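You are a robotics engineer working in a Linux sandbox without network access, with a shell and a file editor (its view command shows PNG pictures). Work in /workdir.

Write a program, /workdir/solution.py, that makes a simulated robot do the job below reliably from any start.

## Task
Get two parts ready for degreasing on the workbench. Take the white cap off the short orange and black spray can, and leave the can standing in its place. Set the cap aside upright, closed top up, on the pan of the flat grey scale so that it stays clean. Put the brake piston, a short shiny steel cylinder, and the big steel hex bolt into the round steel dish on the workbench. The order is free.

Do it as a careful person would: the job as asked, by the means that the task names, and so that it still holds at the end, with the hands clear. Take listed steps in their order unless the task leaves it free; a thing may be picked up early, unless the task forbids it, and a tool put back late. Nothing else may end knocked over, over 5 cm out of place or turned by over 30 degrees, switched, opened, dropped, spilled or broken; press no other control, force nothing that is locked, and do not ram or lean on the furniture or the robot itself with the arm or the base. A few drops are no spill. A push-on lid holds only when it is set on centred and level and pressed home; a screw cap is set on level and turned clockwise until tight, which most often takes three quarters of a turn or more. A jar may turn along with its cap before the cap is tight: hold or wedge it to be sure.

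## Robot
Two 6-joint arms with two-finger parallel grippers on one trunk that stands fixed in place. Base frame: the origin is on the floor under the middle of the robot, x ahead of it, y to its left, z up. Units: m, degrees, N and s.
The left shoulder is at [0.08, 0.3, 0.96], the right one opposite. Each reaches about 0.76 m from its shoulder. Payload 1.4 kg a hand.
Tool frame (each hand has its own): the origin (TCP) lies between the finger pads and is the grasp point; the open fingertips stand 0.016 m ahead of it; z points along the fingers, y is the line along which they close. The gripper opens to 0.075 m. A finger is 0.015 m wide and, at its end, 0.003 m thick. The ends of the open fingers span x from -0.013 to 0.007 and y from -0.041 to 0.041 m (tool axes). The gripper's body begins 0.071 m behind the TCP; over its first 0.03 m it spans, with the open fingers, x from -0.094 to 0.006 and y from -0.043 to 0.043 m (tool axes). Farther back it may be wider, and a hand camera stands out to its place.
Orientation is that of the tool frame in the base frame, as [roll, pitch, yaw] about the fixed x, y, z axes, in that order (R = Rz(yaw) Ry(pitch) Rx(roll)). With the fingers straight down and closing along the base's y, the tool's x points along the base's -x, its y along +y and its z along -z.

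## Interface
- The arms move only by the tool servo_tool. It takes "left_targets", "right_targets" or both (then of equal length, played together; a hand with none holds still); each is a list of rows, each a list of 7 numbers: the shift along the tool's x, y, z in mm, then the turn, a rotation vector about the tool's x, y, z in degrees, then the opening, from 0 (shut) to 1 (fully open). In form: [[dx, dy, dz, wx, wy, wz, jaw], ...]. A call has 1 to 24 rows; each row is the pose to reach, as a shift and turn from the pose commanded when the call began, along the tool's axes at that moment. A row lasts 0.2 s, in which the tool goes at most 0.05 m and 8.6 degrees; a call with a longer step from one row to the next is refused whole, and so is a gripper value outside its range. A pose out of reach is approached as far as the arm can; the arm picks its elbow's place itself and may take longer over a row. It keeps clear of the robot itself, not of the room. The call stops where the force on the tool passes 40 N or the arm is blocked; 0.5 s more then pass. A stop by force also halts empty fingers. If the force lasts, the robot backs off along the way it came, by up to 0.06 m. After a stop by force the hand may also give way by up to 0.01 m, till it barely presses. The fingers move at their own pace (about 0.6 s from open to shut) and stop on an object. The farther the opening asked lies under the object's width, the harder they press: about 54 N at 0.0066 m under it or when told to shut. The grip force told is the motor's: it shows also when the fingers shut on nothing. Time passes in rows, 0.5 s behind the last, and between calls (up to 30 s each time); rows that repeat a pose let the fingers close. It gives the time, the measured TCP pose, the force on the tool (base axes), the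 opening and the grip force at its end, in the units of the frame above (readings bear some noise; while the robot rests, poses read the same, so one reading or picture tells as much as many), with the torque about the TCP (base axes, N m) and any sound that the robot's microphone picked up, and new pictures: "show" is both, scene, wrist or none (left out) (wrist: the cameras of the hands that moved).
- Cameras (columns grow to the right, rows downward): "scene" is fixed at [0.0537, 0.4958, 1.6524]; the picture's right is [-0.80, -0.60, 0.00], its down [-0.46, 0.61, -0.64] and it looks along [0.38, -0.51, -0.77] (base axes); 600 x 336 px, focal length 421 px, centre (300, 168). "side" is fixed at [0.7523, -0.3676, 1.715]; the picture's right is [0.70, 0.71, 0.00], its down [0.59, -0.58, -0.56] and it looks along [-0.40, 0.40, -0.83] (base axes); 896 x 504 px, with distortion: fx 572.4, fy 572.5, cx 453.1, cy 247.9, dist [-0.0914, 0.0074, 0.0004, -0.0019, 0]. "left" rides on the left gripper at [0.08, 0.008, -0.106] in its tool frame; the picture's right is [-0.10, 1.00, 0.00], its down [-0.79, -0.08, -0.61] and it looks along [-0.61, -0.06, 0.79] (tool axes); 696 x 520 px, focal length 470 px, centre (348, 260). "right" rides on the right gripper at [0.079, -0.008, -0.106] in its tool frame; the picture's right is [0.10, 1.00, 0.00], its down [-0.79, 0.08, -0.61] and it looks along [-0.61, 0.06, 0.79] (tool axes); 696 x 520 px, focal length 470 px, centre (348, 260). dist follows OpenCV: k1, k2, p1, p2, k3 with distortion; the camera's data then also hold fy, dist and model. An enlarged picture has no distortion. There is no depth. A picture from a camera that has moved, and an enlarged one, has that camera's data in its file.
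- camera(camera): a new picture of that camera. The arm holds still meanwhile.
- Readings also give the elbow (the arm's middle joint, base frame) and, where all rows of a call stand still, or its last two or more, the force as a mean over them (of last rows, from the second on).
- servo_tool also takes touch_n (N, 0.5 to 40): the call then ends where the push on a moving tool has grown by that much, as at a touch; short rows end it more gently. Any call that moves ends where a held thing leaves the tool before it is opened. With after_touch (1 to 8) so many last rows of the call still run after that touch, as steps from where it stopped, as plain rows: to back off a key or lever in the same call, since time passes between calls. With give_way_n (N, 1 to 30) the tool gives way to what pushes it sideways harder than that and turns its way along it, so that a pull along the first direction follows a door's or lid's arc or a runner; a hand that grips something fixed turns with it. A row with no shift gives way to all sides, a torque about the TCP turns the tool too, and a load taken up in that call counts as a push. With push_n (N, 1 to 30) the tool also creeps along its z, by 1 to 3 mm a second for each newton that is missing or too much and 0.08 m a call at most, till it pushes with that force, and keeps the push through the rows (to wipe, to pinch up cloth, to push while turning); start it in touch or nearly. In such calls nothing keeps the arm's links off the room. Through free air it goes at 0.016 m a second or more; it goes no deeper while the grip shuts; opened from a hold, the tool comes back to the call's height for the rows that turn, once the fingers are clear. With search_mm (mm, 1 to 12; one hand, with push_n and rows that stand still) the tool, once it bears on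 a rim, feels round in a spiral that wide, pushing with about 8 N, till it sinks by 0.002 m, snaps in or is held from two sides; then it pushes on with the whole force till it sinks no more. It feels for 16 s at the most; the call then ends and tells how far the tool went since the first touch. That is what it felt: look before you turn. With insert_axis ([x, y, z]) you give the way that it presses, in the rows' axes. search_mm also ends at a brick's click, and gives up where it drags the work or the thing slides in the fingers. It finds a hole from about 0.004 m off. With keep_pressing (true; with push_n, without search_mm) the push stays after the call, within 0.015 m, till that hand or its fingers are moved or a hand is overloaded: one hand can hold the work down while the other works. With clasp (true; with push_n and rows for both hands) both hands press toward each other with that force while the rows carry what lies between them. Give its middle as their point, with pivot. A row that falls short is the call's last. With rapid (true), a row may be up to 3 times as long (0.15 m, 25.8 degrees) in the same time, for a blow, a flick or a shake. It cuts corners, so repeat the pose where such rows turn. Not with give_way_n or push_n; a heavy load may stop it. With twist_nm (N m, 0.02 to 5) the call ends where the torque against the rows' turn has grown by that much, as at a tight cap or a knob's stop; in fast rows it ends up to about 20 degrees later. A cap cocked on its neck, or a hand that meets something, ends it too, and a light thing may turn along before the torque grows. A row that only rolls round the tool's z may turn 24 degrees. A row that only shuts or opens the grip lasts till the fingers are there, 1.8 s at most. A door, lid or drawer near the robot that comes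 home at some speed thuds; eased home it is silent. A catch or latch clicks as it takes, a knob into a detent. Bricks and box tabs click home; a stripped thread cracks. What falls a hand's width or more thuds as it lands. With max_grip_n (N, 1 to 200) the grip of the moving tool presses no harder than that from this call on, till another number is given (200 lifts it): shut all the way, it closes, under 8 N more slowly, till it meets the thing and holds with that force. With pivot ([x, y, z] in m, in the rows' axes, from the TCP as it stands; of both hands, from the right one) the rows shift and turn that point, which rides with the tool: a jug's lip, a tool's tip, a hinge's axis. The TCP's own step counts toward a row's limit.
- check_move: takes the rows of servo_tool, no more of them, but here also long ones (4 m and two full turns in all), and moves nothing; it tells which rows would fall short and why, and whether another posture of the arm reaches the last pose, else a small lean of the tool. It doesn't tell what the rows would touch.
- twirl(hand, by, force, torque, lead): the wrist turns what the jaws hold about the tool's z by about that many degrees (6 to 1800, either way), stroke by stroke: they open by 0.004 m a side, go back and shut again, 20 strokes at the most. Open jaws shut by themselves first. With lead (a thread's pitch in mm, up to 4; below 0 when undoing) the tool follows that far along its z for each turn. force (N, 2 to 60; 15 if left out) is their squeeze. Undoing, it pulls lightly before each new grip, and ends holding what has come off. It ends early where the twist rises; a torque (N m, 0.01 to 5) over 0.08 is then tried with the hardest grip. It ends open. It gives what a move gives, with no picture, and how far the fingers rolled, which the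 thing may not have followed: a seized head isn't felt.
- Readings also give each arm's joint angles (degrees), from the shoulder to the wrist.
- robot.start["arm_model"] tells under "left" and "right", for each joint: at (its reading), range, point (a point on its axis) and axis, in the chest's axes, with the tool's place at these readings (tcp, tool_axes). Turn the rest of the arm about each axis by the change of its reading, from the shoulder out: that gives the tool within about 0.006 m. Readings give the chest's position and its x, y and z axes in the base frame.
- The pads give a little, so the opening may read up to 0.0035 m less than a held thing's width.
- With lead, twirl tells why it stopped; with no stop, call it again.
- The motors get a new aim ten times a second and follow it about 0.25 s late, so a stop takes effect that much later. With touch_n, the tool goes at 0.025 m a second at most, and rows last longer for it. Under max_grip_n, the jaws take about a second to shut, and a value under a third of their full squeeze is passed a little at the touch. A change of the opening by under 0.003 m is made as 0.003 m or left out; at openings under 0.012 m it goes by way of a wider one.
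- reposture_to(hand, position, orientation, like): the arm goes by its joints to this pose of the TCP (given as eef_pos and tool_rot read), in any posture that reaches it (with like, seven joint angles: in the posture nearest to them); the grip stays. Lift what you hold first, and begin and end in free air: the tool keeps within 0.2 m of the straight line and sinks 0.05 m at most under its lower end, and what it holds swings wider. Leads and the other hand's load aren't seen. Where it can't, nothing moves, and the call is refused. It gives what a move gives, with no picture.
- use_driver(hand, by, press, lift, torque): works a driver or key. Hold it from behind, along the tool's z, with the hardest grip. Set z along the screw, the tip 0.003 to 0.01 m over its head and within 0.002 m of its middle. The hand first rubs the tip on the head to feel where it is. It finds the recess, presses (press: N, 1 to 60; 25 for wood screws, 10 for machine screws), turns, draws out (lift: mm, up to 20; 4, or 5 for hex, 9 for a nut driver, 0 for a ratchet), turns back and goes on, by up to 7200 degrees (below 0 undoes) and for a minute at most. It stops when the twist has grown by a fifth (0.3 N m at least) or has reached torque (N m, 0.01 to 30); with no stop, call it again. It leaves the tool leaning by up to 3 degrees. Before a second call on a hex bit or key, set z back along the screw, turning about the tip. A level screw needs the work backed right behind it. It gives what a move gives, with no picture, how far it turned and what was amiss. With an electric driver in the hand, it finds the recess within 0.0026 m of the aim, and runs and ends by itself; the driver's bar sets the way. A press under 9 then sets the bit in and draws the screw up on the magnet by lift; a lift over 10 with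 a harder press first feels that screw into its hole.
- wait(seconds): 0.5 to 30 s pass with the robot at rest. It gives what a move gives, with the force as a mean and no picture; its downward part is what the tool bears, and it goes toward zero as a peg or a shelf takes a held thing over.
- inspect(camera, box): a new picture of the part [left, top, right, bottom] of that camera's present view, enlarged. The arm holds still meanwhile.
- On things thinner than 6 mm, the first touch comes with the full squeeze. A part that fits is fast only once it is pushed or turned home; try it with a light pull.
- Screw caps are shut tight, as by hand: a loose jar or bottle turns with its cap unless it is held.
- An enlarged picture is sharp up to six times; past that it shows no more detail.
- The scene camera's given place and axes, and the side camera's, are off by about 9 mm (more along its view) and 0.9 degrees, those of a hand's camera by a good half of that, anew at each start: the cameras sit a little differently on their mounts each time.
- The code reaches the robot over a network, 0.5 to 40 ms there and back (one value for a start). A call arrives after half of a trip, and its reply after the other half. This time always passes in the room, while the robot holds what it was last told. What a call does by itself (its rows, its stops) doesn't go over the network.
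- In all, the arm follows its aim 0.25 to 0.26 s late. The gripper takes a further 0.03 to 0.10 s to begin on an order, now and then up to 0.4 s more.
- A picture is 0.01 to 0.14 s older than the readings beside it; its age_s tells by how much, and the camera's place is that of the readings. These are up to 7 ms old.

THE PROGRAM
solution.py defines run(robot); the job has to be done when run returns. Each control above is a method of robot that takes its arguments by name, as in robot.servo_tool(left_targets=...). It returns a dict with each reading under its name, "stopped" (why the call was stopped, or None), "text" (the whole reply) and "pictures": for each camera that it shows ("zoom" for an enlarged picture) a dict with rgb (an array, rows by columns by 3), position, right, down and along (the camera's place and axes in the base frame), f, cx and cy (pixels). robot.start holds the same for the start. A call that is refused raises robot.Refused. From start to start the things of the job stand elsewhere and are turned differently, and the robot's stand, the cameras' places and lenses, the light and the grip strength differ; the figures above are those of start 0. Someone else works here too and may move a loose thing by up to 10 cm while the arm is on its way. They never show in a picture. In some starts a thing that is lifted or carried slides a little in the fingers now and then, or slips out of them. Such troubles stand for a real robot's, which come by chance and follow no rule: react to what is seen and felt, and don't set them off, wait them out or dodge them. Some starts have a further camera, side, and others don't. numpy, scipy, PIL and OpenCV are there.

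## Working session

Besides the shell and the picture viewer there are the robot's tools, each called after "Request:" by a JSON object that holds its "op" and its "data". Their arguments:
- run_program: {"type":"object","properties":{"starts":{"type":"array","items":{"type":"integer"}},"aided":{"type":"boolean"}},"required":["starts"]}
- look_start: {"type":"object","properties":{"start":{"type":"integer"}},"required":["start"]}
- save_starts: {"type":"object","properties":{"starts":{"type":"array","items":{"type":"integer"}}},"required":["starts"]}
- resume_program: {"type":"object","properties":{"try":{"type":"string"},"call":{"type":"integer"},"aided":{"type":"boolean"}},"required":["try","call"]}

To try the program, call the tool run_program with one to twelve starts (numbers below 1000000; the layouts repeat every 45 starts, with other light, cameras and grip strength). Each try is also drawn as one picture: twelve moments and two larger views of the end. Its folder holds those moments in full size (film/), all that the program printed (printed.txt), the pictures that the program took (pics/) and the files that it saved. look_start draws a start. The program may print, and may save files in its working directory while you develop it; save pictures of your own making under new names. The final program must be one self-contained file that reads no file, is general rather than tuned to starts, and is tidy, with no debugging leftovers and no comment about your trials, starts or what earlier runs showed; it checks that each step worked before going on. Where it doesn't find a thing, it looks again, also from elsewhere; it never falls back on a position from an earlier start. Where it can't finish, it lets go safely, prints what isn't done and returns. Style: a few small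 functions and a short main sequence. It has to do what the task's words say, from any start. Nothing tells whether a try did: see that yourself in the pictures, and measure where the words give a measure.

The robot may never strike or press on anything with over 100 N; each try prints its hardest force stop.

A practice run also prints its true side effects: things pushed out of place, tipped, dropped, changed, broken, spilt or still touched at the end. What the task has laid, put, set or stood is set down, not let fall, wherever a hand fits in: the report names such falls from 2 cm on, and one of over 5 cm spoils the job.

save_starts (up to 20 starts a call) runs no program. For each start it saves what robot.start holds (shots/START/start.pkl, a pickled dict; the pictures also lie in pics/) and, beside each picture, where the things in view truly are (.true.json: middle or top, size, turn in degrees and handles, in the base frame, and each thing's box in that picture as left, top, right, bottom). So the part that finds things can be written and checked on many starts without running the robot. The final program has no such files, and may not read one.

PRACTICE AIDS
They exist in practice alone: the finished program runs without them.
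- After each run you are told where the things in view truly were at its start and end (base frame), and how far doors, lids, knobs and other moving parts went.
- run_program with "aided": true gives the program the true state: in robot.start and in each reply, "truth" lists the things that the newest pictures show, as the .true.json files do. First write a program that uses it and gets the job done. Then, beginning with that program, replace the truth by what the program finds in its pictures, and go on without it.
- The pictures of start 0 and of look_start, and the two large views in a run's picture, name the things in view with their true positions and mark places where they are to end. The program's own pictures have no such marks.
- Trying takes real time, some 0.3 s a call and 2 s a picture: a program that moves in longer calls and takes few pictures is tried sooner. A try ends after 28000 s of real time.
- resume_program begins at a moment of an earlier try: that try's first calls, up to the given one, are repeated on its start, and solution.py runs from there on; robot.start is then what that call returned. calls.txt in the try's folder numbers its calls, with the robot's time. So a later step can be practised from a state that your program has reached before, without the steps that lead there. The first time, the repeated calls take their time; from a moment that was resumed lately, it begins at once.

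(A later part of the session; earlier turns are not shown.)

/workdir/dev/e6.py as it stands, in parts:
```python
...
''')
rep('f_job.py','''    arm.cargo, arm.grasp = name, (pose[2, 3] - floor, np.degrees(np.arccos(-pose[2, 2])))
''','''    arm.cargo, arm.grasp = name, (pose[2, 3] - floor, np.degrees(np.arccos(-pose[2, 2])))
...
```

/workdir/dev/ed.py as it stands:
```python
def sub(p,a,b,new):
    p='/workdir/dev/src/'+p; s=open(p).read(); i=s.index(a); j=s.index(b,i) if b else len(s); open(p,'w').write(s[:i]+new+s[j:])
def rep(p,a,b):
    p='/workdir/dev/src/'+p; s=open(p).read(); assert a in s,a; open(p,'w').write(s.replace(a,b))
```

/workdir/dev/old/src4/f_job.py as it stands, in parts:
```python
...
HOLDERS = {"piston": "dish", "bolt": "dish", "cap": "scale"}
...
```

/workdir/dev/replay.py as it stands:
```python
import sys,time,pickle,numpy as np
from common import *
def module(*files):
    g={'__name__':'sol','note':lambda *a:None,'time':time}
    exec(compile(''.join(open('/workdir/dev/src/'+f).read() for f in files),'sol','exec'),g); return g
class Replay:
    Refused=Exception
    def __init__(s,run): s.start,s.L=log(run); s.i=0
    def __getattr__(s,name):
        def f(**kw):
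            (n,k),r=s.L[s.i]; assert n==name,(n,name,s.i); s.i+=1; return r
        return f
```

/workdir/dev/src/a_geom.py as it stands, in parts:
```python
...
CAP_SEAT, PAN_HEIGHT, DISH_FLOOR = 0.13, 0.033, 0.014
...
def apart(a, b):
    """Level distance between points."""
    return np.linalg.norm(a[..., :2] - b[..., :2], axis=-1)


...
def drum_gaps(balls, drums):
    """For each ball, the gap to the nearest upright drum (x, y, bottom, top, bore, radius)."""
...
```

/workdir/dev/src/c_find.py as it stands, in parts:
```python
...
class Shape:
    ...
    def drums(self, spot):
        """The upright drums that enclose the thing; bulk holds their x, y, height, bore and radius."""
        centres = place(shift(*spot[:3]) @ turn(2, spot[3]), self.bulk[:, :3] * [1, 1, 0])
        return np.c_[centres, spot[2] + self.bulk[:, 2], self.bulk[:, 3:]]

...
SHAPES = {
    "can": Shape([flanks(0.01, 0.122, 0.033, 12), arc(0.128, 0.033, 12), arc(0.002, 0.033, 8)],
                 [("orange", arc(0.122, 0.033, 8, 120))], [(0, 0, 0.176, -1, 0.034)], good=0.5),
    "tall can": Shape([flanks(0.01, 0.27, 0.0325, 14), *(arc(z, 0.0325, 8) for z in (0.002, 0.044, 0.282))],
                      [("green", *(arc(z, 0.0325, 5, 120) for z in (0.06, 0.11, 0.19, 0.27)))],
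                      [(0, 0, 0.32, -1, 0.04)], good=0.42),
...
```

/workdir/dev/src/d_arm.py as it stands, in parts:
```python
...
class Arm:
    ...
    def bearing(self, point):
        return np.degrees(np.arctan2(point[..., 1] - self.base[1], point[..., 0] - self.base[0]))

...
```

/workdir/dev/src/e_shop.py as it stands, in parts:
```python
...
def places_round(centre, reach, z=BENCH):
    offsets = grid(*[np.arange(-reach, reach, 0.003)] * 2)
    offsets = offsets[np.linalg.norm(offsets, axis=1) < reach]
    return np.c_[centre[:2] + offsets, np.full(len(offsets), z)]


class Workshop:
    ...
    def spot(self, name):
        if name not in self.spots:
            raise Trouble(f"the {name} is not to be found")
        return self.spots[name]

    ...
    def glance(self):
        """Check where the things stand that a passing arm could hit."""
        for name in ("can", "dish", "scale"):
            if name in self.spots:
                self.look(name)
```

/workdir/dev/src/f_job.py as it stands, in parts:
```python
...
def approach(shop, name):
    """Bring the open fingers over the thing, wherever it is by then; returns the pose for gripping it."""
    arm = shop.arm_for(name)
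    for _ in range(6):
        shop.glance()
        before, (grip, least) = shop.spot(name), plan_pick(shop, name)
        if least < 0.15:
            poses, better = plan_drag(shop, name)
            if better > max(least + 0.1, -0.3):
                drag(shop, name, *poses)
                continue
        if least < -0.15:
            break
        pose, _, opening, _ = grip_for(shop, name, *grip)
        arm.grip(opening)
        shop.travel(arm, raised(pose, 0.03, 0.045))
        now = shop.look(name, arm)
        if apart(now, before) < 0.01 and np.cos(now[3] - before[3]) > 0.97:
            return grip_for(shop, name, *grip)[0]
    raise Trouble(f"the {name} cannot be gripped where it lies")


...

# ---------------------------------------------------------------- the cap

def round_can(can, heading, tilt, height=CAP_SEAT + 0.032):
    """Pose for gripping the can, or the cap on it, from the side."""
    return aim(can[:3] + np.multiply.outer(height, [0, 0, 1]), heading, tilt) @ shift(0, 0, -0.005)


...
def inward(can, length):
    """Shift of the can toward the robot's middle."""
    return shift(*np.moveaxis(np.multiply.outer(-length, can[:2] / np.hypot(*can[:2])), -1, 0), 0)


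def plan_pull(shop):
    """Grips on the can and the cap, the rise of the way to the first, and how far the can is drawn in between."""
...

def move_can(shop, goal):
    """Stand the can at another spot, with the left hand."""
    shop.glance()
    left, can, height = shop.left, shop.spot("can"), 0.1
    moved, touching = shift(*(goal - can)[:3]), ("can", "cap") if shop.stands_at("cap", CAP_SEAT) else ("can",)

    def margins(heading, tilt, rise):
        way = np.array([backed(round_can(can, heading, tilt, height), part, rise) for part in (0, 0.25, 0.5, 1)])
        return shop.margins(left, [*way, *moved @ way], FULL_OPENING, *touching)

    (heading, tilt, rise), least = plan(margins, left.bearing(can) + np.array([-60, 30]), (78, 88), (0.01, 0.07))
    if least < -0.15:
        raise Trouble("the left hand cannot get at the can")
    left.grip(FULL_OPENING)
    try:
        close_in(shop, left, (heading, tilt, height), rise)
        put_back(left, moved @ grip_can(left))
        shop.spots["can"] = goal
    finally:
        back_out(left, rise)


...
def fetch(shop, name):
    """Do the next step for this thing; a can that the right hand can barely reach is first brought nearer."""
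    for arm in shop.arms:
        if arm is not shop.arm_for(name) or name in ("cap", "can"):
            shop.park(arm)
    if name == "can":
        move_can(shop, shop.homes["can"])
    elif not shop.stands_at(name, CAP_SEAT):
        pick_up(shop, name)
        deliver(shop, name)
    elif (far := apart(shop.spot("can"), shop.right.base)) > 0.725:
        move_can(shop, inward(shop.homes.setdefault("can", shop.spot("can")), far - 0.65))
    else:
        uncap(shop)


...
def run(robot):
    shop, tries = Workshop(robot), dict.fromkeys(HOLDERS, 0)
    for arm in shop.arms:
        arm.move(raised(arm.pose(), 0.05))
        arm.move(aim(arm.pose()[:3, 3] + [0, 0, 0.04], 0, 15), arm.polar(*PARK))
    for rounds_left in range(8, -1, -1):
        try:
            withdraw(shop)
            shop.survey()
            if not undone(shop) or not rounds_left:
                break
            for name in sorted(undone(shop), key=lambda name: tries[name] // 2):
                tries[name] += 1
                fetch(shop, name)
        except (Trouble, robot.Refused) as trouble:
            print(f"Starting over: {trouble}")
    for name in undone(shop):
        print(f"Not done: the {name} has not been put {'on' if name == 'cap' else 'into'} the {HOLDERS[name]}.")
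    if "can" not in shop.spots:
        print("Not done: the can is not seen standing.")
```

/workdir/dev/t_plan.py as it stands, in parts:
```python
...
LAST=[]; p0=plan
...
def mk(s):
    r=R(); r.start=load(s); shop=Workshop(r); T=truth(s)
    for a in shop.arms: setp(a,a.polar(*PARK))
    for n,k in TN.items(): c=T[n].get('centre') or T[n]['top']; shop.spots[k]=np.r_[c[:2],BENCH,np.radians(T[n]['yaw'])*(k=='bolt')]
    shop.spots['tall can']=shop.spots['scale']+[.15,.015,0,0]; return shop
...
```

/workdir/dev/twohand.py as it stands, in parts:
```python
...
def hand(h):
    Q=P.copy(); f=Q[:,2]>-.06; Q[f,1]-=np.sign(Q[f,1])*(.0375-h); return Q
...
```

```bash
cd /workdir/dev; cat -n src/d_arm.py; cat src/z_dev.py; cat mk.sh
```

```text
     1	
     2	
     3	# ---------------------------------------------------------------- arms
     4	
     5	def chains(*rows):
     6	    """Balls (x, y, z, radius) from rows of (first ball, last ball, count) in millimetres."""
     7	    return np.concatenate([np.linspace(*row) for row in rows]) / 1000
     8	
     9	
    10	FINGER = chains(([1, 2, 10, 6], [-5, 12, -52, 14], 6), ([-10, 4, -1, 8], [-50, 11, -46, 14], 5),
    11	                ([-28, 12, -55, 14], [-83, 11, -60, 13], 4))
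    12	PALM = chains(*(([-8, y, -74, 15], [-80, y, -74, 15], 4) for y in (-28, 0, 28)),
    13	              ([-46, 0, -100, 33], [-44, 0, -170, 31], 3), ([-5, 0, -120, 7], [60, 0, -120, 7], 6))
    14	WRIST = chains(([0, 0, 0, 45], [-60, 0, 74, 45], 3))
    15	LOWER_ARM = chains(([-20, 0, 0, 60], [-20, 0, 210, 50], 5))
    16	NO_LOAD = np.zeros((0, 4))
    17	
    18	
    19	def step_sizes(origin, poses):
    20	    """Shift (mm) and turn (degrees) from origin to each pose, in the origin's axes."""
    21	    relative = np.linalg.inv(origin) @ poses
    22	    return np.c_[relative[:, :3, 3] * 1000, Rotation.from_matrix(relative[:, :3, :3]).as_rotvec(degrees=True)]
    23	
    24	
    25	class Arm:
    26	    """One arm, moved in true poses: its readings are corrected by the calibration."""
    27	
    28	    def __init__(self, robot, readings, name, side):
    29	        self.robot, self.readings, self.name, self.side = robot, readings, name, side
    30	        self.base = np.array([0.06, 0.3 * side, 0.96])
    31	        self.opening, self.load = FULL_OPENING, NO_LOAD
    32	        self.cargo = None               # the load's name
    33	        self.grasp = None               # the hand's height above the load's foot, and its tilt
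    34	        self.error = np.zeros(15)       # joint offsets, base shift, tool twist
    35	        self.mount = np.linalg.inv(self.reading()) @ camera_pose(robot.start["pictures"][name])
    36	
    37	    def width(self):
    38	        return self.readings[f"{self.name}_grip_width"]
    39	
    40	    def force(self):
    41	        return self.readings[f"{self.name}_force"]
    42	
    43	    def reading(self):
    44	        spin = Rotation.from_euler("xyz", self.readings[f"{self.name}_tool_rot"], degrees=True)
    45	        return frame(self.readings[f"{self.name}_eef_pos"], spin)
    46	
    47	    def true(self, readings, error=None):
    48	        error = self.error if error is None else error
    49	        return links(self.base + error[6:9], joints(self.base, readings)[0] + error[:6])[2] @ twist(error[9:])
    50	
    51	    def pose(self):
    52	        return self.true(self.reading())
    53	
    54	    def joints(self, poses):
    55	        """Joint readings at true poses, and the reach that is left to spare."""
    56	        q, spare = joints(self.base + self.error[6:9], poses @ np.linalg.inv(twist(self.error[9:])))
    57	        return q - self.error[:6], spare
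    58	
    59	    def slack(self, poses):
    60	        """How far the poses lie within the arm's reach and its joints' ranges, as a length."""
    61	        q, spare = self.joints(poses)
    62	        return np.minimum(spare, 0.1 * np.minimum(q - JOINT_LOW, JOINT_HIGH - q).min(-1))
    63	
    64	    def bearing(self, point):
    65	        return np.degrees(np.arctan2(point[..., 1] - self.base[1], point[..., 0] - self.base[0]))
    66	
    67	    def polar(self, radius, bearing, z, heading, tilt):
    68	        """Tool pose about the shoulder; the angles count toward the robot's middle."""
    69	        angle = np.radians(-self.side * bearing)
    70	        point = np.r_[self.base[:2] + radius * np.array([np.cos(angle), np.sin(angle)]), z]
    71	        return aim(point, -self.side * heading, tilt)
    72	
    73	    def balls(self, poses=None, opening=None):
    74	        """The balls that make up the arm and its load, the fingers first."""
    75	        poses = self.pose() if poses is None else poses
    76	        half = np.multiply.outer(self.width() if opening is None else opening, [0, 0.5, 0, 0])[..., None, :]
    77	        elbow, wrist, _ = links(self.base, joints(self.base, poses)[0])
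    78	        rest = np.r_[self.load, PALM, [[0.086, 0.008 * self.side, -0.117, 0.015]]]
    79	        parts = ((poses, FINGER + half), (poses, (FINGER + half) * [1, -1, 1, 1]), (poses, rest),
    80	                 (wrist, WRIST), (elbow, LOWER_ARM))
    81	        centres = np.concatenate([place(pose, part[..., :3]) for pose, part in parts], -2)
    82	        radii = np.r_[FINGER, FINGER, rest, WRIST, LOWER_ARM][:, 3:]
    83	        return np.concatenate([centres, np.broadcast_to(radii, centres[..., :1].shape)], -1)
    84	
    85	    def swing(self, start, goal, count):
    86	        """Poses from start to goal, with all the joints turning evenly."""
    87	        part = np.linspace(0, 1, count + 1)[1:, None]
    88	        q = self.joints(start)[0][..., None, :] * (1 - part) + self.joints(goal)[0][..., None, :] * part
    89	        return self.true(links(self.base, q)[2])
    90	
    91	    def way(self, start, goal, count=300):
    92	        """Poses from start to goal: straight if they are near, else by the joints."""
    93	        step = step_sizes(start, goal[None])[0]
    94	        if np.linalg.norm(step[:3]) > 90 or np.linalg.norm(step[3:]) > 20:
    95	            return self.swing(start, goal, count)
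    96	        parts = np.linspace(0, 1, count + 1)[1:, None] * step
    97	        poses = shift(*parts[:, :3].T / 1000)
    98	        poses[:, :3, :3] = Rotation.from_rotvec(parts[:, 3:], degrees=True).as_matrix()
    99	        return start @ poses
   100	
   101	    def move(self, *goals, pace=1.0):
   102	        """Go smoothly through the goals, and let a stretched arm stop swaying; returns the reason for a stop."""
   103	        stops = [self.pose(), *goals]
   104	        q = self.joints(np.concatenate([stops[:1], *(self.way(a, b) for a, b in zip(stops, stops[1:]))]))[0]
   105	        path, elbow = links(self.base, q)[2], np.degrees(q[:, 2])
   106	        steps = np.linalg.norm(step_sizes(path[:-1], path[1:]).reshape(-1, 2, 3), axis=2)
   107	        length = np.cumsum(np.max(np.c_[steps, abs(np.diff(elbow))] / [38, 6.5, 12], 1)) / pace
   108	        ease = (1 - np.cos(np.linspace(0, np.pi, int(length[-1] * 1.4) + 2)[1:-1])) / 2
   109	        path = np.r_[[self.reading()], path[1:][np.r_[np.searchsorted(length, ease * length[-1]), -1]]]
   110	        for first in range(0, len(path) - 1, 24):
   111	            stopped = self.send(step_sizes(path[first], path[first + 1:first + 25]))
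   112	            if stopped:
   113	                return stopped
   114	        if elbow[-1] < 40:
   115	            self.readings.update(self.robot.wait(seconds=2))
   116	
   117	    def send(self, steps, **options):
   118	        rows = [[*map(float, step), float(np.clip(self.opening / FULL_OPENING, 0, 1))] for step in steps]
   119	        self.readings.update(self.robot.servo_tool(**{f"{self.name}_targets": rows}, **options))
   120	        return self.readings["stopped"]
   121	
   122	    def reach(self, *goals, pace=1.0, within=0.02):
   123	        """Go through the goals, then creep up to the last one; `within` may differ along the tool's axes."""
   124	        for _ in range(7):
   125	            stopped = self.move(*goals, pace=pace)
   126	            if stopped:
   127	                raise Trouble(f"the {self.name} hand was stopped: {stopped}")
   128	            goals = goals[-1:]
   129	            if np.all(abs(np.linalg.solve(self.pose(), goals[0])[:3, 3]) < within):
   130	                break
   131	
   132	    def lower(self, pose):
   133	        """Sink to the pose, or until something bears the hand; the soft joints keep that push light."""
   134	        for _ in range(3):
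   135	            if self.pose()[2, 3] > pose[2, 3] + 0.001:
   136	                self.move(raised(pose, -0.002), pace=0.25)
   137	
   138	    def holds(self):
   139	        return self.opening == 0 and self.width() > 0.004
   140	
   141	    def grip(self, opening, **options):
   142	        self.opening = opening
   143	        self.send(np.zeros((2, 6)), **options)
   144	        return self.width()
   145	
   146	    def shot(self):
   147	        return self.robot.camera(camera=self.name)["pictures"][self.name], self.reading(), self.width()
   148	
   149	    def view(self, picture, reading, width):
   150	        pose = self.true(reading)
   151	        return View(picture, pose @ self.mount).hide_balls(self.balls(pose, width))
   152	
   153	
   154	class Eyes:
   155	    """The scene camera, and the calibration of both hands against it."""
   156	
   157	    def __init__(self, robot, arms):
   158	        self.robot, self.arms = robot, arms
   159	        self.plain = robot.start["pictures"]["scene"]
   160	        self.size = np.array(self.plain["rgb"].shape[1::-1])
   161	        self.given, self.error = camera_pose(self.plain), np.zeros(6)
   162	        self.reference, self.pattern, self.samples = None, None, {arm: [] for arm in arms}
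   163	
   164	    def view(self, picture):
   165	        view = View(picture, self.given @ twist(self.error))
   166	        return view.hide_balls(np.concatenate([arm.balls() for arm in self.arms]))
   167	
   168	    def part(self, corner):
   169	        box = [int(value) for value in (*corner, *(corner + self.size // 3))]
   170	        return self.robot.inspect(camera="scene", box=box)["pictures"]["zoom"]
   171	
   172	    def close_up(self, point):
   173	        centre = View(self.plain, self.given @ twist(self.error)).project(point)
   174	        return self.view(self.part(np.clip(centre - self.size // 6, 0, self.size - self.size // 3).astype(int)))
   175	
   176	    def whole(self):
   177	        """The scene camera's whole picture, put together from enlarged parts."""
   178	        whole = {key: self.plain[key] * 3 for key in ("f", "cx", "cy")}
   179	        whole["rgb"] = np.zeros((*self.size[::-1] * 3, 3), np.uint8)
   180	        for corner in grid(range(3), range(3)) * (self.size // 3):
   181	            part, (left, top), (width, height) = self.part(corner), corner * 3, self.size // 3 * 3
   182	            warp = np.array([[1, 0, -left], [0, 1, -top], [0, 0, 1]]) @ lens_of(whole) @ np.linalg.inv(lens_of(part))
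   183	            whole["rgb"][top:top + height, left:left + width] = cv2.warpPerspective(
   184	                part["rgb"], warp, (int(width), int(height)), borderMode=cv2.BORDER_REPLICATE)
   185	        if self.reference is None:
   186	            self.reference = View(whole, self.given)
   187	            self.pattern = self.reference.grain()
   188	        return whole
   189	
   190	    def register(self, arm, shot):
   191	        """Refine the calibration by a hand's picture, if enough of its grain is recognised."""
   192	        fresh = not self.samples[arm]
   193	        for nudge in np.radians(np.r_[[[0, 0, 0]], np.eye(3), -np.eye(3)] * 4)[:7 if fresh else 1]:
   194	            view = arm.view(*shot)
   195	            view.pose = view.pose @ twist(np.r_[0, 0, 0, nudge])
   196	            here, there = match_grain(view, self.pattern, 60 if fresh else 35)
   197	            if len(here) >= (30 if fresh else 18):
   198	                some = np.linspace(0, len(here) - 1, min(len(here), 50)).astype(int)
   199	                self.samples[arm].append((shot[1], view.rays(here[some]), self.reference.rays(there[some])))
   200	                return self.adjust()
   201	
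   202	    def adjust(self):
   203	        """Fit the errors of the scene camera and both arms to all the matched grain."""
   204	        arm_spread = [0.01, 0.01, 0.015, 0.05, 0.04, 0.03] + [0.012] * 3 + [0.002] * 3 + [0.01, 0.01, 0.04]
   205	        spread = np.r_[[0.006] * 3, [0.009] * 3, arm_spread, arm_spread]
   206	
   207	        def misfit(scaled):
   208	            scene, *errors = np.split(scaled * spread, [6, 21])
   209	            gaps, scene = [scaled], self.given @ twist(scene)
   210	            for arm, error in zip(self.arms, errors):
   211	                readings = np.reshape([sample[0] for sample in self.samples[arm]], (-1, 4, 4))
   212	                for pose, (_, here, there) in zip(arm.true(readings, error) @ arm.mount, self.samples[arm]):
   213	                    points = on_bench(pose, here)
   214	                    scatter = 0.001 + np.sum((points - pose[:3, 3]) ** 2, 1, keepdims=True) / (pose[2, 3] - BENCH) / 150
   215	                    gaps.append(((points - on_bench(scene, there))[:, :2] / scatter).ravel())
   216	            return np.concatenate(gaps)
   217	
   218	        now = np.concatenate([self.error, *(arm.error for arm in self.arms)]) / spread
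   219	        fit = least_squares(misfit, now, max_nfev=8)
   220	        self.error, self.arms[0].error, self.arms[1].error = np.split(fit.x * spread, [6, 21])


# ---- development only
import pickle, time, builtins, traceback
LOG=[]; NOTES=[]; TRUE={}
TN={'lid':'cap','brake piston':'piston','M10 hex bolt':'bolt','steel parts dish':'dish','scale pan':'scale','brake cleaner can':'tall can','small capped brake cleaner can':'can'}
def fmt(x):
    if isinstance(x,(np.ndarray,np.floating,float)): return str(np.round(np.float64(x),4).tolist())
    if isinstance(x,(tuple,list)): return '('+' '.join(fmt(y) for y in x)+')'
    if isinstance(x,Arm): return x.name
    if isinstance(x,(Workshop,Shape)) or callable(x): return ''
    return str(x)
def note(*a): NOTES.append(' '.join(fmt(x) for x in a))
def truths(r):
    for t in r.get('truth') or []:
        if t['name'] in TN:
            n=TN[t['name']]; c=np.array(t.get('centre') or t['top']); 
            if n not in TRUE or np.linalg.norm(TRUE[n][0]-c)>.002 or abs(TRUE[n][1]-t.get('tilt',0))>2: note('      TRUE',n,c,'yaw',t['yaw'],'tilt',t.get('tilt')); TRUE[n]=c,t.get('tilt',0),t['yaw']
class Rec:
    def __init__(s,robot): s.r=robot; s.start=robot.start; s.Refused=robot.Refused; truths(s.start)
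    def __getattr__(s,name):
        def f(**kw):
            r=getattr(s.r,name)(**kw); LOG.append(((name,kw),r))
            if name=='servo_tool':
                h='left' if 'left_targets' in kw else 'right'
                extra=[l for l in r['text'].split('\n') if not any(k in l for k in('eef_pos','tool_rot','_force','mean force','torque:','grip_width','joint angles','elbow','chest','time_s','joints allow','stopped'))]
                note('   #%d'%len(LOG),r['time_s'],h[0],len(kw[h+'_targets']),'r',str(np.round(kw[h+'_targets'][-1],1).tolist()).replace(' ',''),{k:v for k,v in kw.items() if 'targets' not in k} or '','->',r[h+'_eef_pos'],'F',r[h+'_force'],'w',r[h+'_grip_width'],(r['stopped'] or '')[:110],extra or '')
            truths(r); return r
        return f
def traced(owner,name,show=lambda a,r:r,enter=False):
    get=(lambda:owner[name]) if isinstance(owner,dict) else (lambda:getattr(owner,name))
    if isinstance(owner,dict) and name not in owner or not isinstance(owner,dict) and not hasattr(owner,name): return
    old=get()
    def new(*a,**k):
        t=time.process_time()
        if enter and name in('fetch','deliver','work_off','back_out','survey','set_down') and SH: snap(name)
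        if enter: note('>>',name,*[x for x in a if not isinstance(x,np.ndarray) or x.size<8])
        try: r=old(*a,**k)
        except Trouble as e:
            if not getattr(e,'told',0): note('!! TROUBLE in',name,e); e.told=1
            raise
        if not enter:
            out=show(a,r)
            if out is not NotImplemented: note(name,out,'[%d %.1fs]'%(len(LOG),time.process_time()-t))
        return r
    owner.__setitem__(name,new) if isinstance(owner,dict) else setattr(owner,name,new)
SH=[]; SN={}; VIEWS=[]
def snap(name):
    import copy
    sh=SH[0]; e=sh.eyes
    SN[len(LOG)]=copy.deepcopy(dict(spots=sh.spots,arms=[{k:v for k,v in a.__dict__.items() if k not in('robot','readings')} for a in sh.arms],eye=e.error,samples=[e.samples[a] for a in sh.arms]))
_wi=Workshop.__init__
def wi(s,r): SH.append(s); _wi(s,r)
Workshop.__init__=wi
_se=Shape.search
def se(s,views,places):
    if s is SHAPES['can'] and len(views)>3: VIEWS.append((len(LOG),dict(SH[0].spots),dict(TRUE),[(cv2.imencode('.jpg',v.rgb,[1,97])[1],v.lens,v.pose,cv2.imencode('.png',np.uint8(v.clear>0))[1]) for v in views]))
    return _se(s,views,places)
Shape.search=se
def sname(s): return [k for k,v in SHAPES.items() if v is s][0] if s in SHAPES.values() else 'Topp' if s is TOPPLED_PISTON else '?'
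def caller(n=3):
    import sys; return sys._getframe(n).f_code.co_name
traced(Shape,'search',lambda a,r:(sname(a[0]),len(a[1]),r))
traced(Shape,'refine',lambda a,r:NotImplemented if caller() in('search','<genexpr>') else (sname(a[0]),r,'moved',(r[1]-a[2])*1000//.1/10,'sight',a[0].sight(a[1],r[1])))
traced(globals(),'plan',lambda a,r:(caller(),r[0],np.round(a[0](*r[0]),2)))
traced(globals(),'minimise',lambda a,r:(caller(),r) if caller()=='travel' else NotImplemented)
traced(Eyes,'adjust',lambda a,r:NotImplemented)
traced(Workshop,'tour',lambda a,r:(a[1].name,len(a[0].eyes.samples[a[1]]),np.degrees(a[1].error[:6]).round(1)))
for n in('fetch','deliver','put_away','drag','set_down','close_in','work_off','back_out','put_back','hold_down'): traced(globals(),n,enter=True)
for n in('survey','travel','peer'): traced(Workshop,n,enter=True)
_run=run
def run(robot):
    t=time.process_time()
    try: _run(Rec(robot))
    except Exception: note(traceback.format_exc()); raise
    finally:
        note('cpu',time.process_time()-t,'calls',len(LOG))
        for (n,k),r in LOG:
            for p in r.get('pictures',{}).values(): p['rgb']=cv2.imencode('.jpg',p['rgb'],[1,97])[1]
        e=SH[0].eyes; pickle.dump((SN,(e.reference.rgb,e.reference.lens,e.reference.pose),robot.start),open('snaps.pkl','wb')); pickle.dump(VIEWS,open('views.pkl','wb'))
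        pickle.dump((robot.start,LOG),open('log.pkl','wb')); open('notes.txt','w').write('\n'.join(NOTES)+'\n')
_run2=run
def run(robot):
    if 'left' not in robot.start.get('pictures',{}):
        robot.start['pictures']={c:robot.camera(camera=c)['pictures'][c] for c in('scene','left','right')}
    _run2(robot)
#!/bin/bash
cd /workdir/dev/src; cat [a-f]_*.py $1 > /workdir/solution.py; cd /workdir; python -c "import solution"
```

```bash
cd /workdir/dev; cat t_plan.py; cat t_pull.py; cat ed.py; cat sm.py; cat n.sh; sed -n 1,60p src/a_geom.py
```

```text
from replay import *
g=module(*sorted(f for f in os.listdir('src') if f[0]<'x')); globals().update({k:v for k,v in g.items() if not k.startswith('__')})
TN={'brake piston':'piston','M10 hex bolt':'bolt','steel parts dish':'dish','scale pan':'scale','lid':'can'}
np.set_printoptions(suppress=True,linewidth=220,precision=2)
LAST=[]; p0=plan
def plan2(m,*r,**k):
    v,l=p0(m,*r,**k); LAST[:]=[v,np.minimum(np.array(m(*v),float),.99)]; return v,l
g['plan']=plan2
class R: pass
def mk(s):
    r=R(); r.start=load(s); shop=Workshop(r); T=truth(s)
    for a in shop.arms: setp(a,a.polar(*PARK))
    for n,k in TN.items(): c=T[n].get('centre') or T[n]['top']; shop.spots[k]=np.r_[c[:2],BENCH,np.radians(T[n]['yaw'])*(k=='bolt')]
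    shop.spots['tall can']=shop.spots['scale']+[.15,.015,0,0]; return shop
def setp(a,p): a.readings[a.name+'_eef_pos']=p[:3,3]; a.readings[a.name+'_tool_rot']=Rotation.from_matrix(p[:3,:3]).as_euler('xyz',degrees=True)
M=lambda:''.join('%d'%(m*10) if m>=0 else '-' for m in LAST[1])
if __name__=='__main__':
  for s in (range(int(sys.argv[1]),30,2) if ',' not in sys.argv[1] else eval(sys.argv[1])):
    try: shop=mk(s)
    except KeyError as e: print(s,e); continue
    arm=shop.right; row='%2d'%s; shop.spots['cap']=shop.spots['can']+[0,0,CAP_SEAT,0]
    def put(name,pose,w):
        arm=shop.arm_for(name); arm.readings[arm.name+'_grip_width']=w; take(shop,name,pose)
        wh,_=plan2(lambda *wh:rest_margins(shop,name,w,*arm.grasp,*wh),*RESTING); p=rest_pose(arm,floor_for(shop,name),*arm.grasp,*wh)
        shop.spots[name]=np.r_[p[:2,3],floor_for(shop,name)[2],0]; arm.load=NO_LOAD; return f' put {wh[0]:.0f} {M()}'
    for name in('piston','bolt'):
        if len(sys.argv)>2: del shop.spots[name]; continue
        sp=shop.spots[name]; gr,l=plan_pick(shop,name); v=LAST[0]; row+=f' | {name[0]} h{v[0]-arm.bearing(sp):.0f} t{v[1]:.0f} s{v[2]:.1f} {M()}'
        if l<.15: ps,b=plan_drag(shop,name); row+=f' DRAG {np.round(LAST[0]-arm.bearing(sp)*np.array([1,0,1,0,0,1,0,0]),2)} {M()}'
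        pose,w,_,_=grip_for(name,sp,*v[:3]); row+=(' ends' if w>.04 else '')+put(name,pose,w)
    try: plan_pull(shop)
    except Trouble: row+=' NOPULL'
    v=LAST[0]; c=shop.spots['can']; row+=f' | d{v[6]*1000:.0f} R {v[0]-arm.bearing(c):.0f} t{v[1]:.0f} z{v[2]*1000:.0f} r{v[5]*1000:.0f} L {v[3]-shop.left.bearing(c):.0f} t{v[4]:.0f} {M()}'
    row+=put('cap',round_can(c,*v[3:5]),.065)
    print(row,flush=True)
from t_plan import *
for s in eval(sys.argv[1]):
    try: shop=mk(s)
    except KeyError as e: continue
    for n in('piston','bolt'): del shop.spots[n]
    shop.spots['tin']=shop.spots['scale']+[.155,-.09,0,0]
    shop.spots['cap']=shop.spots['can']+[0,0,CAP_SEAT,0]
    try: plan_pull(shop)
    except Trouble: pass
    v=LAST[0]; c=shop.spots['can']; print(s,f'd{v[6]*1000:.0f} R {v[0]-shop.right.bearing(c):.0f} t{v[1]:.0f} z{v[2]*1000:.0f} r{v[5]*1000:.0f} L {v[3]-shop.left.bearing(c):.0f} t{v[4]:.0f}',LAST[1],flush=True)
def sub(p,a,b,new):
    p='/workdir/dev/src/'+p; s=open(p).read(); i=s.index(a); j=s.index(b,i) if b else len(s); open(p,'w').write(s[:i]+new+s[j:])
def rep(p,a,b):
    p='/workdir/dev/src/'+p; s=open(p).read(); assert a in s,a; open(p,'w').write(s.replace(a,b))
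import sys,glob,re,numpy as np
for d in sorted(glob.glob('/workdir/runs/'+sys.argv[1]+'*')):
    try: L=open(d+'/notes.txt').read().split('\n')
    except Exception: print(d,'no notes'); continue
    out=[]
    for i,l in enumerate(L):
        if l.startswith('>> survey'): out.append('|| S')
        m=re.match(r'search \((.*?) (\d+) \(([-\d.]+) \[([^\]]*)\]',l)
        if m:
            z=float(m[4].split(',')[2]); out.append(('' if int(m[2])>3 else 'LOOK:')+m[1][:2]+{.85:'',.864:'D',.883:'P',.98:'C'}.get(round(z,3),'?')+('%.2f'%float(m[3]))[1:])
        m=re.match(r'plan \((\w+) \[(.*?)\] \[(.*?)\]',l)
        if m: out.append('%s%.1f'%(m[1].replace('plan_','')[:4],min(eval(m[3]))))
        m=re.match(r'refine \((piston|Topp|bolt|cap) \(([-\d.]+) \[([^\]]*)\]',l)
        if m: out.append('l%s'%('%.2f'%float(m[2]))[1:])
        if l.startswith('>> fetch'): out.append('| '+l.split()[-1].upper())
        if l.startswith('!!'): out.append('L%d %s'%(i+1,l[11:90]))
        if l.startswith(('>> drag','>> put_away','>> peer')): out.append(l[3:].split()[0].upper())
        if 'stopped in' in l or 'Traceback' in l: out.append('L%d STOP'%(i+1))
        if l.startswith('cpu'): out.append('#'+l.split()[-1])
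    print(d.split('/')[-1],' '.join(out))
#!/bin/bash
# n.sh run from to
sed -n "$2,$3p" /workdir/runs/$1/notes.txt | grep -v "^>> travel" | sed 's/stopped in row/STOP row/; s/the force on the tool changed by as much.*/touch/; s/; the commanded pose.*//; s/, /,/g' | cut -c1-${4:-190}
"""Spray cap onto the scale; brake piston and hex bolt into the steel dish.

The hands are calibrated against the scene camera by the grain of the bench top.
Things are found by matching their shapes in several views, and are looked at
again before every grip and set-down. Poses are 4 x 4 matrices in the base frame.
A spot is a thing's (x, y, z of its foot, yaw). Lengths are metres.
"""
from contextlib import suppress
from functools import cached_property
from operator import itemgetter

import cv2
import numpy as np
from scipy.optimize import least_squares
from scipy.spatial.transform import Rotation

BENCH = 0.85
CAP_SEAT, PAN_HEIGHT, DISH_FLOOR = 0.13, 0.033, 0.014
HOLDERS = {"piston": "dish", "bolt": "dish", "cap": "scale"}
FLOORS = {"dish": DISH_FLOOR, "scale": PAN_HEIGHT}
FULL_OPENING = 0.075
UPPER_ARM, FOREARM = 0.264, 0.2522
JOINT_LOW = np.radians([-140, -85, -30, -72, -86, -116])
JOINT_HIGH = np.radians([140, 115, 158, 100, 86, 116])
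RANDOM = np.random.default_rng(0)


class Trouble(Exception):
    """A step did not work; the hands withdraw and the bench is looked over again."""


# ---------------------------------------------------------------- geometry

def grid(*axes):
    return np.stack(np.meshgrid(*axes, indexing="ij"), -1).reshape(-1, len(axes))


def apart(a, b):
    """Level distance between points."""
    return np.linalg.norm(a[..., :2] - b[..., :2], axis=-1)


def shift(x, y, z):
    pose = np.tile(np.eye(4), np.broadcast(x, y, z).shape + (1, 1))
    pose[..., 0, 3], pose[..., 1, 3], pose[..., 2, 3] = x, y, z
    return pose


def turn(axis, angle):
    i, j = (axis + 1) % 3, (axis + 2) % 3
    pose = np.tile(np.eye(4), np.shape(angle) + (1, 1))
    pose[..., i, i] = pose[..., j, j] = np.cos(angle)
    pose[..., j, i], pose[..., i, j] = np.sin(angle), -np.sin(angle)
    return pose


def frame(position, rotation):
    pose = shift(*position)
    pose[:3, :3] = rotation.as_matrix()
    return pose
```

```bash
cd /workdir/dev; cat > t_dist.py <<'E'
from t_plan import *
out=[]
for s in range(45):
    try: shop=mk(s)
    except Exception as e: print(s,'-',repr(e)[:60]); continue
    c=shop.spots['can']; out.append((apart(c,shop.right.base),s,c[:2],apart(c,shop.left.base),shop.spots['scale'][:2],shop.spots['dish'][:2],shop.spots['piston'][:2],shop.spots['bolt'][:2]))
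for o in sorted(out,key=lambda o:-o[0]): print('%.3f'%o[0],o[1],*[np.round(x,3) for x in o[2:]])
E
python t_dist.py; ls /workdir/shots | tr '\n' ' '
```

```text
30 - FileNotFoundError(2, 'No such file or directory')
31 - FileNotFoundError(2, 'No such file or directory')
32 - FileNotFoundError(2, 'No such file or directory')
33 - FileNotFoundError(2, 'No such file or directory')
34 - FileNotFoundError(2, 'No such file or directory')
35 - FileNotFoundError(2, 'No such file or directory')
36 - FileNotFoundError(2, 'No such file or directory')
37 - FileNotFoundError(2, 'No such file or directory')
38 - FileNotFoundError(2, 'No such file or directory')
39 - FileNotFoundError(2, 'No such file or directory')
40 - FileNotFoundError(2, 'No such file or directory')
41 - FileNotFoundError(2, 'No such file or directory')
42 - FileNotFoundError(2, 'No such file or directory')
43 - FileNotFoundError(2, 'No such file or directory')
44 - FileNotFoundError(2, 'No such file or directory')
0.756 17 [0.69 0.11] 0.66 [0.62 0.3 ] [ 0.53 -0.22] [0.56 0.12] [ 0.72 -0.03]
0.709 29 [0.53 0.23] 0.477 [0.52 0.4 ] [ 0.54 -0.19] [0.45 0.19] [ 0.62 -0.06]
0.673 28 [0.65 0.03] 0.65 [0.52 0.3 ] [ 0.47 -0.24] [0.41 0.03] [ 0.66 -0.15]
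0.662 0 [0.58 0.12] 0.548 [0.52 0.3 ] [ 0.44 -0.2 ] [0.46 0.07] [ 0.63 -0.09]
0.645 22 [0.6  0.06] 0.591 [0.52 0.25] [ 0.47 -0.19] [0.48 0.04] [ 0.64 -0.22]
0.638 23 [0.56 0.1 ] 0.539 [0.67 0.25] [ 0.7  -0.22] [ 0.53 -0.14] [ 0.69 -0.08]
0.628 16 [0.59 0.04] 0.585 [0.47 0.25] [ 0.49 -0.23] [ 0.53 -0.07] [ 0.6  -0.04]
0.619 20 [0.53 0.1 ] 0.511 [0.52 0.3 ] [ 0.6  -0.09] [ 0.43 -0.12] [0.66 0.04]
0.618 1 [ 0.6 -0. ] 0.62 [0.52 0.2 ] [ 0.46 -0.23] [ 0.4  -0.08] [ 0.66 -0.14]
0.610 13 [0.55 0.06] 0.55 [0.52 0.2 ] [ 0.44 -0.29] [ 0.48 -0.05] [ 0.64 -0.13]
0.608 15 [0.55 0.06] 0.551 [0.52 0.3 ] [ 0.51 -0.26] [ 0.4  -0.01] [ 0.59 -0.03]
0.606 3 [ 0.6  -0.02] 0.63 [0.52 0.25] [ 0.52 -0.27] [0.39 0.02] [ 0.65 -0.21]
0.600 10 [0.49 0.12] 0.467 [0.57 0.25] [ 0.53 -0.21] [ 0.63 -0.03] [ 0.74 -0.13]
0.598 25 [0.54 0.06] 0.538 [0.47 0.25] [ 0.46 -0.29] [0.36 0.05] [ 0.5  -0.11]
0.595 4 [0.49 0.12] 0.465 [0.57 0.25] [ 0.53 -0.27] [ 0.61 -0.01] [ 0.61 -0.09]
0.584 24 [ 0.57 -0.02] 0.607 [0.47 0.3 ] [ 0.38 -0.23] [ 0.36 -0.05] [ 0.64 -0.14]
0.581 19 [0.55 0.01] 0.573 [0.47 0.2 ] [ 0.41 -0.23] [0.43 0.03] [ 0.57 -0.1 ]
0.574 8 [0.53 0.04] 0.536 [0.47 0.25] [ 0.46 -0.31] [ 0.5  -0.13] [ 0.65 -0.12]
0.572 2 [0.53 0.02] 0.55 [0.52 0.3 ] [ 0.51 -0.22] [0.42 0.04] [ 0.66 -0.01]
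0.560 5 [0.45 0.1 ] 0.44 [0.47 0.25] [ 0.41 -0.27] [ 0.57 -0.06] [ 0.45 -0.12]
0.560 7 [0.47 0.08] 0.47 [0.57 0.25] [ 0.49 -0.3 ] [ 0.58 -0.06] [ 0.73 -0.07]
0.560 21 [0.5  0.05] 0.507 [0.47 0.3 ] [ 0.41 -0.23] [ 0.4 -0.1] [ 0.61 -0.09]
0.557 6 [0.48 0.07] 0.479 [0.47 0.25] [ 0.48 -0.26] [ 0.34 -0.12] [ 0.63 -0.13]
0.544 18 [0.47 0.06] 0.478 [0.52 0.3 ] [ 0.45 -0.24] [ 0.42 -0.06] [ 0.59 -0.09]
0.535 9 [0.47 0.05] 0.477 [0.52 0.3 ] [ 0.45 -0.23] [ 0.58 -0.11] [ 0.54 -0.05]
0.531 12 [ 0.54 -0.07] 0.604 [0.47 0.25] [ 0.46 -0.25] [ 0.36 -0.11] [ 0.65 -0.15]
0.508 26 [0.44 0.04] 0.457 [0.52 0.25] [ 0.42 -0.28] [ 0.59 -0.03] [ 0.68 -0.13]
0.493 27 [ 0.48 -0.04] 0.538 [0.47 0.2 ] [ 0.43 -0.3 ] [ 0.41 -0.14] [ 0.62 -0.19]
0.448 14 [ 0.44 -0.07] 0.528 [0.47 0.2 ] [ 0.42 -0.3 ] [0.41 0.03] [ 0.63 -0.27]
0.444 11 [ 0.42 -0.04] 0.5 [0.47 0.25] [ 0.49 -0.21] [0.36 0.05] [ 0.52 -0.06]
0 1 10 11 12 13 14 15 16 17 18 19 2 20 21 22 23 24 25 26 27 28 29 3 4 45 46 47 48 49 5 50 51 52 53 54 55 56 57 58 59 6 60 61 62 63 64 7 8 9 
```

```bash
cd /workdir/dev; python - <<'E'
from ed import *
sub('f_job.py','def move_can(shop, goal):','    shop.glance()\n    left, can, height','''def handy_spot(shop):
    """A free spot near the can that the right hand reaches with ease."""
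    places = places_round(shop.spot("can"), 0.12)
    free = drum_gaps(np.c_[places, np.full(len(places), 0.034)], shop.drums(set(SHAPES) - {"can", "cap"}))
    return np.r_[places[np.argmax(np.minimum(free, EASY_REACH - apart(places, shop.right.base)))], 0]


def move_can(shop, goal):
    """Stand the can at another spot, with the left hand."""
''')
rep('f_job.py','''    elif (far := apart(shop.spot("can"), shop.right.base)) > 0.725:
        move_can(shop, inward(shop.homes.setdefault("can", shop.spot("can")), far - 0.65))
''','''    elif apart(shop.spot("can"), shop.right.base) > EASY_REACH:
        shop.homes.setdefault("can", shop.spot("can"))
        move_can(shop, handy_spot(shop))
''')
rep('f_job.py','''# ---------------------------------------------------------------- the cap

''','''# ---------------------------------------------------------------- the cap

EASY_REACH = 0.725


''')
rep('f_job.py','dict.fromkeys(HOLDERS, 0)','dict.fromkeys(SHAPES, 0)')
rep('f_job.py','''        print(f"Not done: the {name} has not been put {'on' if name == 'cap' else 'into'} the {HOLDERS[name]}.")
''','''        print(f"Not done: the {name} is not where it belongs, at the {HOLDERS.get(name, 'place where it stood')}.")
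''')
E
sed -n '/^SHAPES/,/^$/p;/^CAPPED_CAN/,/^$/p' src/c_find.py; sed -n '/^def plan(/,/^$/p;/^def drum_gaps/,/^$/p' src/*.py
cat > t_mc.py <<'E'
from t_plan import *
for s,dx in ((17,0),(17,.03),(17,.06),(29,0),(29,.05),(28,.08),(0,.1)):
    shop=mk(s)
    for n in('piston','bolt'): del shop.spots[n]
    shop.spots['tin']=shop.spots['scale']+[.155,-.09,0,0]
    shop.spots['can']+=[dx,0,0,0]
    shop.spots['cap']=shop.spots['can']+[0,0,CAP_SEAT,0]
    shop.glance=lambda:0
    goal=handy_spot(shop); c=shop.spots['can']
    class Stop(Exception): pass
    def stop(*a): raise Stop
    shop.left.grip=stop
    try: move_can(shop,goal)
    except (Stop,Trouble) as e: print(s,c,'%.3f'%apart(c,shop.right.base),goal,'%.3f'%apart(goal,shop.right.base),LAST[0]-[shop.left.bearing(c),0,0],LAST[1],e)
    shop.spots['can']=goal; shop.spots['cap']=goal+[0,0,CAP_SEAT,0]
    try: plan_pull(shop)
    except Trouble: pass
    print('    pull',LAST[0],LAST[1])
E
python t_mc.py
```

```text
SHAPES = {
    "can": Shape([flanks(0.01, 0.122, 0.033, 12), arc(0.128, 0.033, 12), arc(0.002, 0.033, 8)],
                 [("orange", arc(0.122, 0.033, 8, 120))], [(0, 0, 0.176, -1, 0.034)], good=0.5),
    "tall can": Shape([flanks(0.01, 0.27, 0.0325, 14), *(arc(z, 0.0325, 8) for z in (0.002, 0.044, 0.282))],
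                      [("green", *(arc(z, 0.0325, 5, 120) for z in (0.06, 0.11, 0.19, 0.27)))],
                      [(0, 0, 0.32, -1, 0.04)], good=0.42),
    "scale": Shape([rectangle(-0.072, 0.072, 0.075, 0.033, 6), rectangle(-0.125, 0.075, 0.08, 0.029, 6)],
                   [("dark", line([-0.119, -0.07, 0.029], [-0.119, 0.07, 0.029], 8))],
                   [(x, y, 0.033, -1, 0.045) for x in (-0.09, -0.025, 0.04) for y in (-0.045, 0, 0.045)],
                   turns=range(-12, 13, 3), boxy=True),
    "dish": Shape([arc(0.042, 0.074, 40, 360)], [], [(0, 0, 0.044, -1, 0.076)], good=0.62),
    "sponge": Shape([rectangle(-0.032, 0.032, 0.047, 0.03, 6)], [("green", rectangle(-0.022, 0.022, 0.038, 0.03, 3))],
                    [(x, y, 0.032, -1, 0.023) for x in (-0.012, 0.012) for y in (-0.028, 0, 0.028)],
                    turns=range(-12, 13, 4), boxy=True),
    "tin": Shape([arc(0.025, 0.033, 24, 360), arc(0, 0.034, 8)], [("orange", arc(0.023, 0.02, 8, 360))],
                 [(0, 0, 0.026, -1, 0.036)]),
    "cap": Shape([arc(0.0445, 0.0318, 20, 360), flanks(0.005, 0.038, 0.033, 5), arc(0, 0.033, 10)],
                 [("pale", arc(0.02, 0.033, 6, 100), arc(0.046, 0.02, 6, 360))], [(0, 0, 0.046, -1, 0.034)],
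                 good=0.5),
    "piston": Shape([arc(0.03, 0.0167, 24, 360), flanks(0.008, 0.026, 0.017, 3), arc(0, 0.017, 4, 120)],
                    [("odd", arc(0.03, 0.013, 8, 360)), ("wood", flanks(0.005, 0.03, 0.026, 4))],
                    [(0, 0, 0.03, -1, 0.017)], detail=1200),
    "bolt": Shape([flanks(-0.012, 0.026, 0.005, 7), arc(0.03, 0.005, 3), arc(-0.0205, 0.0122, 10, 300),
                   arc(-0.03, 0.008, 3, 120)],
                  [("odd", flanks(-0.015, 0.026, 0.0025, 6)), ("odd", flanks(-0.027, -0.021, 0.007, 3)),
                   *(("wood", line([x, 0, -0.003], [x, 0, 0.032], 4)) for x in (0.013, -0.013)),
                   ("wood", flanks(-0.042, -0.048, 0.003, 2), flanks(-0.03, -0.015, 0.021, 2)),
                   ("wood", flanks(0.039, 0.047, 0.002, 3))],
                  [(-0.023, 0, 0.018, -1, 0.012), *((x, 0, 0.013, -1, 0.007) for x in (-0.006, 0.004, 0.014, 0.024))],
                  good=0.36, detail=1400, turns=range(0, 360, 12), lying=0.0065),
}
TOPPLED_PISTON = Shape([flanks(-0.012, 0.012, 0.017, 4), arc(0.015, 0.0167, 16, 360), arc(-0.015, 0.0167, 8, 160)],
                       [("odd", line([0, -0.012, -0.011], [0, -0.012, 0.011], 4)),
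                        ("wood", flanks(-0.012, 0.012, 0.028, 3))],
                       [(0, 0, 0.034, -1, 0.02)], good=0.5, detail=1200, turns=range(0, 180, 12), lying=0.017)
DISH_WALL = np.array([(0, 0, 0, 0.042, 0.068, 0.076), (0, 0, 0, 0.027, 0.062, 0.07)])
CAPPED_CAN = Shape([flanks(0.06, 0.168, 0.033, 16), arc(0.128, 0.033, 14), arc(0.1745, 0.0318, 14)],
CAPPED_CAN = Shape([flanks(0.06, 0.168, 0.033, 16), arc(0.128, 0.033, 14), arc(0.1745, 0.0318, 14)],
                   [("orange", arc(0.122, 0.033, 8, 120))])
                   [("orange", arc(0.122, 0.033, 8, 120))])
FINGER_EDGES = np.array([((5, 37.5, 14.5), (-4, 37.5, 14.5)), ((-6, 37.5, 13), (-19, 37.5, -2.3)),
FINGER_EDGES = np.array([((5, 37.5, 14.5), (-4, 37.5, 14.5)), ((-6, 37.5, 13), (-19, 37.5, -2.3)),
                         ((7, 40.2, 11.5), (7, 43.5, -8.5)), ((7, 45, -13), (7, 50.5, -28)),
                         ((7, 40.2, 11.5), (7, 43.5, -8.5)), ((7, 45, -13), (7, 50.5, -28)),
                         ((6.5, 38, 14.5), (6.5, 39.3, 14.5))]) / 1000
                         ((6.5, 38, 14.5), (6.5, 39.3, 14.5))]) / 1000
OPEN_FINGERS = Shape([line(*ends * [1, side, 1], count)
OPEN_FINGERS = Shape([line(*ends * [1, side, 1], count)
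                      for side in (1, -1) for ends, count in zip(FINGER_EDGES, (4, 5, 6, 3, 2))], boxy=True)
                      for side in (1, -1) for ends, count in zip(FINGER_EDGES, (4, 5, 6, 3, 2))], boxy=True)


def drum_gaps(balls, drums):
    """For each ball, the gap to the nearest upright drum (x, y, bottom, top, bore, radius)."""
    x, y, z, size = np.float32(np.moveaxis(balls, -1, 0))
    gaps = np.ones_like(x)
    for centre_x, centre_y, _, top, bore, radius in drums:
        off = np.hypot(x - centre_x, y - centre_y)
        out, up = np.maximum(off - radius, bore - off), z - top
        gaps = np.minimum(gaps, np.where((out > 0) & (up > 0), np.hypot(out, up), np.maximum(out, up)) - size)
    return gaps

def plan(margins, *ranges, count=2400):
    """Values that make all the margins good (1 is ample, 0 is none), and the least margin."""
    def cost(*values):
        short = np.maximum(1 - np.array(margins(*values)), 0)
        return (short ** 2 + 10 * np.maximum(short - 0.8, 0)).sum(0)

17 [0.69 0.11 0.85 0.  ] 0.756 [0.59 0.05 0.85 0.  ] 0.637 [17.6  78.    0.02] [0.99 0.99] 
    pull [ 86.17  80.69   0.09 -74.86  66.     0.02   0.04] [0.64 0.99 0.99 0.68 0.71 0.85 0.99 0.9 ]
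17 [0.72 0.11 0.85 0.  ] 0.782 [0.62 0.05 0.85 0.  ] 0.662 [18.08 78.93  0.01] [0.99 0.99] 
    pull [ 80.69  83.54   0.1  -59.67  66.     0.03   0.02] [0.5  0.99 0.99 0.81 0.63 0.92 0.99 0.89]
17 [0.75 0.11 0.85 0.  ] 0.807 [0.65 0.05 0.85 0.  ] 0.687 [ 5.2  79.03  0.04] [0.99 0.99] 
    pull [ 69.65  82.34   0.09 -54.55  66.     0.03   0.04] [0.47 0.99 0.99 0.65 0.52 0.87 0.99 0.9 ]
29 [0.53 0.23 0.85 0.  ] 0.709 [0.46 0.13 0.85 0.  ] 0.589 [ 6.22 79.29  0.05] [0.99 0.99] 
    pull [ 99.37  76.61   0.09 -77.64  64.15   0.03   0.  ] [0.99 0.99 0.99 0.99 0.99 0.99 0.99 0.99]
29 [0.58 0.23 0.85 0.  ] 0.743 [0.5  0.14 0.85 0.  ] 0.624 [ 7.3  80.49  0.05] [0.99 0.99] 
    pull [ 97.69  77.62   0.09 -76.53  65.2    0.02   0.  ] [0.93 0.99 0.99 0.99 0.94 0.92 0.99 0.96]
28 [0.73 0.03 0.85 0.  ] 0.744 [ 0.62 -0.02  0.85  0.  ] 0.624 [-2.58 79.78  0.01] [0.99 0.99] 
    pull [ 78.69  81.21   0.09 -58.23  66.     0.03   0.04] [0.53 0.99 0.99 0.7  0.55 0.92 0.99 0.89]
0 [0.68 0.12 0.85 0.  ] 0.743 [0.58 0.04 0.85 0.  ] 0.623 [16.47 78.9   0.01] [0.99 0.99] 
    pull [ 86.82  74.86   0.08 -75.22  66.     0.01   0.03] [0.67 0.94 0.99 0.76 0.72 0.91 0.99 0.88]
```

```bash
cd /workdir/dev; ./mk.sh z_dev.py && echo ok
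```

```text
ok
```

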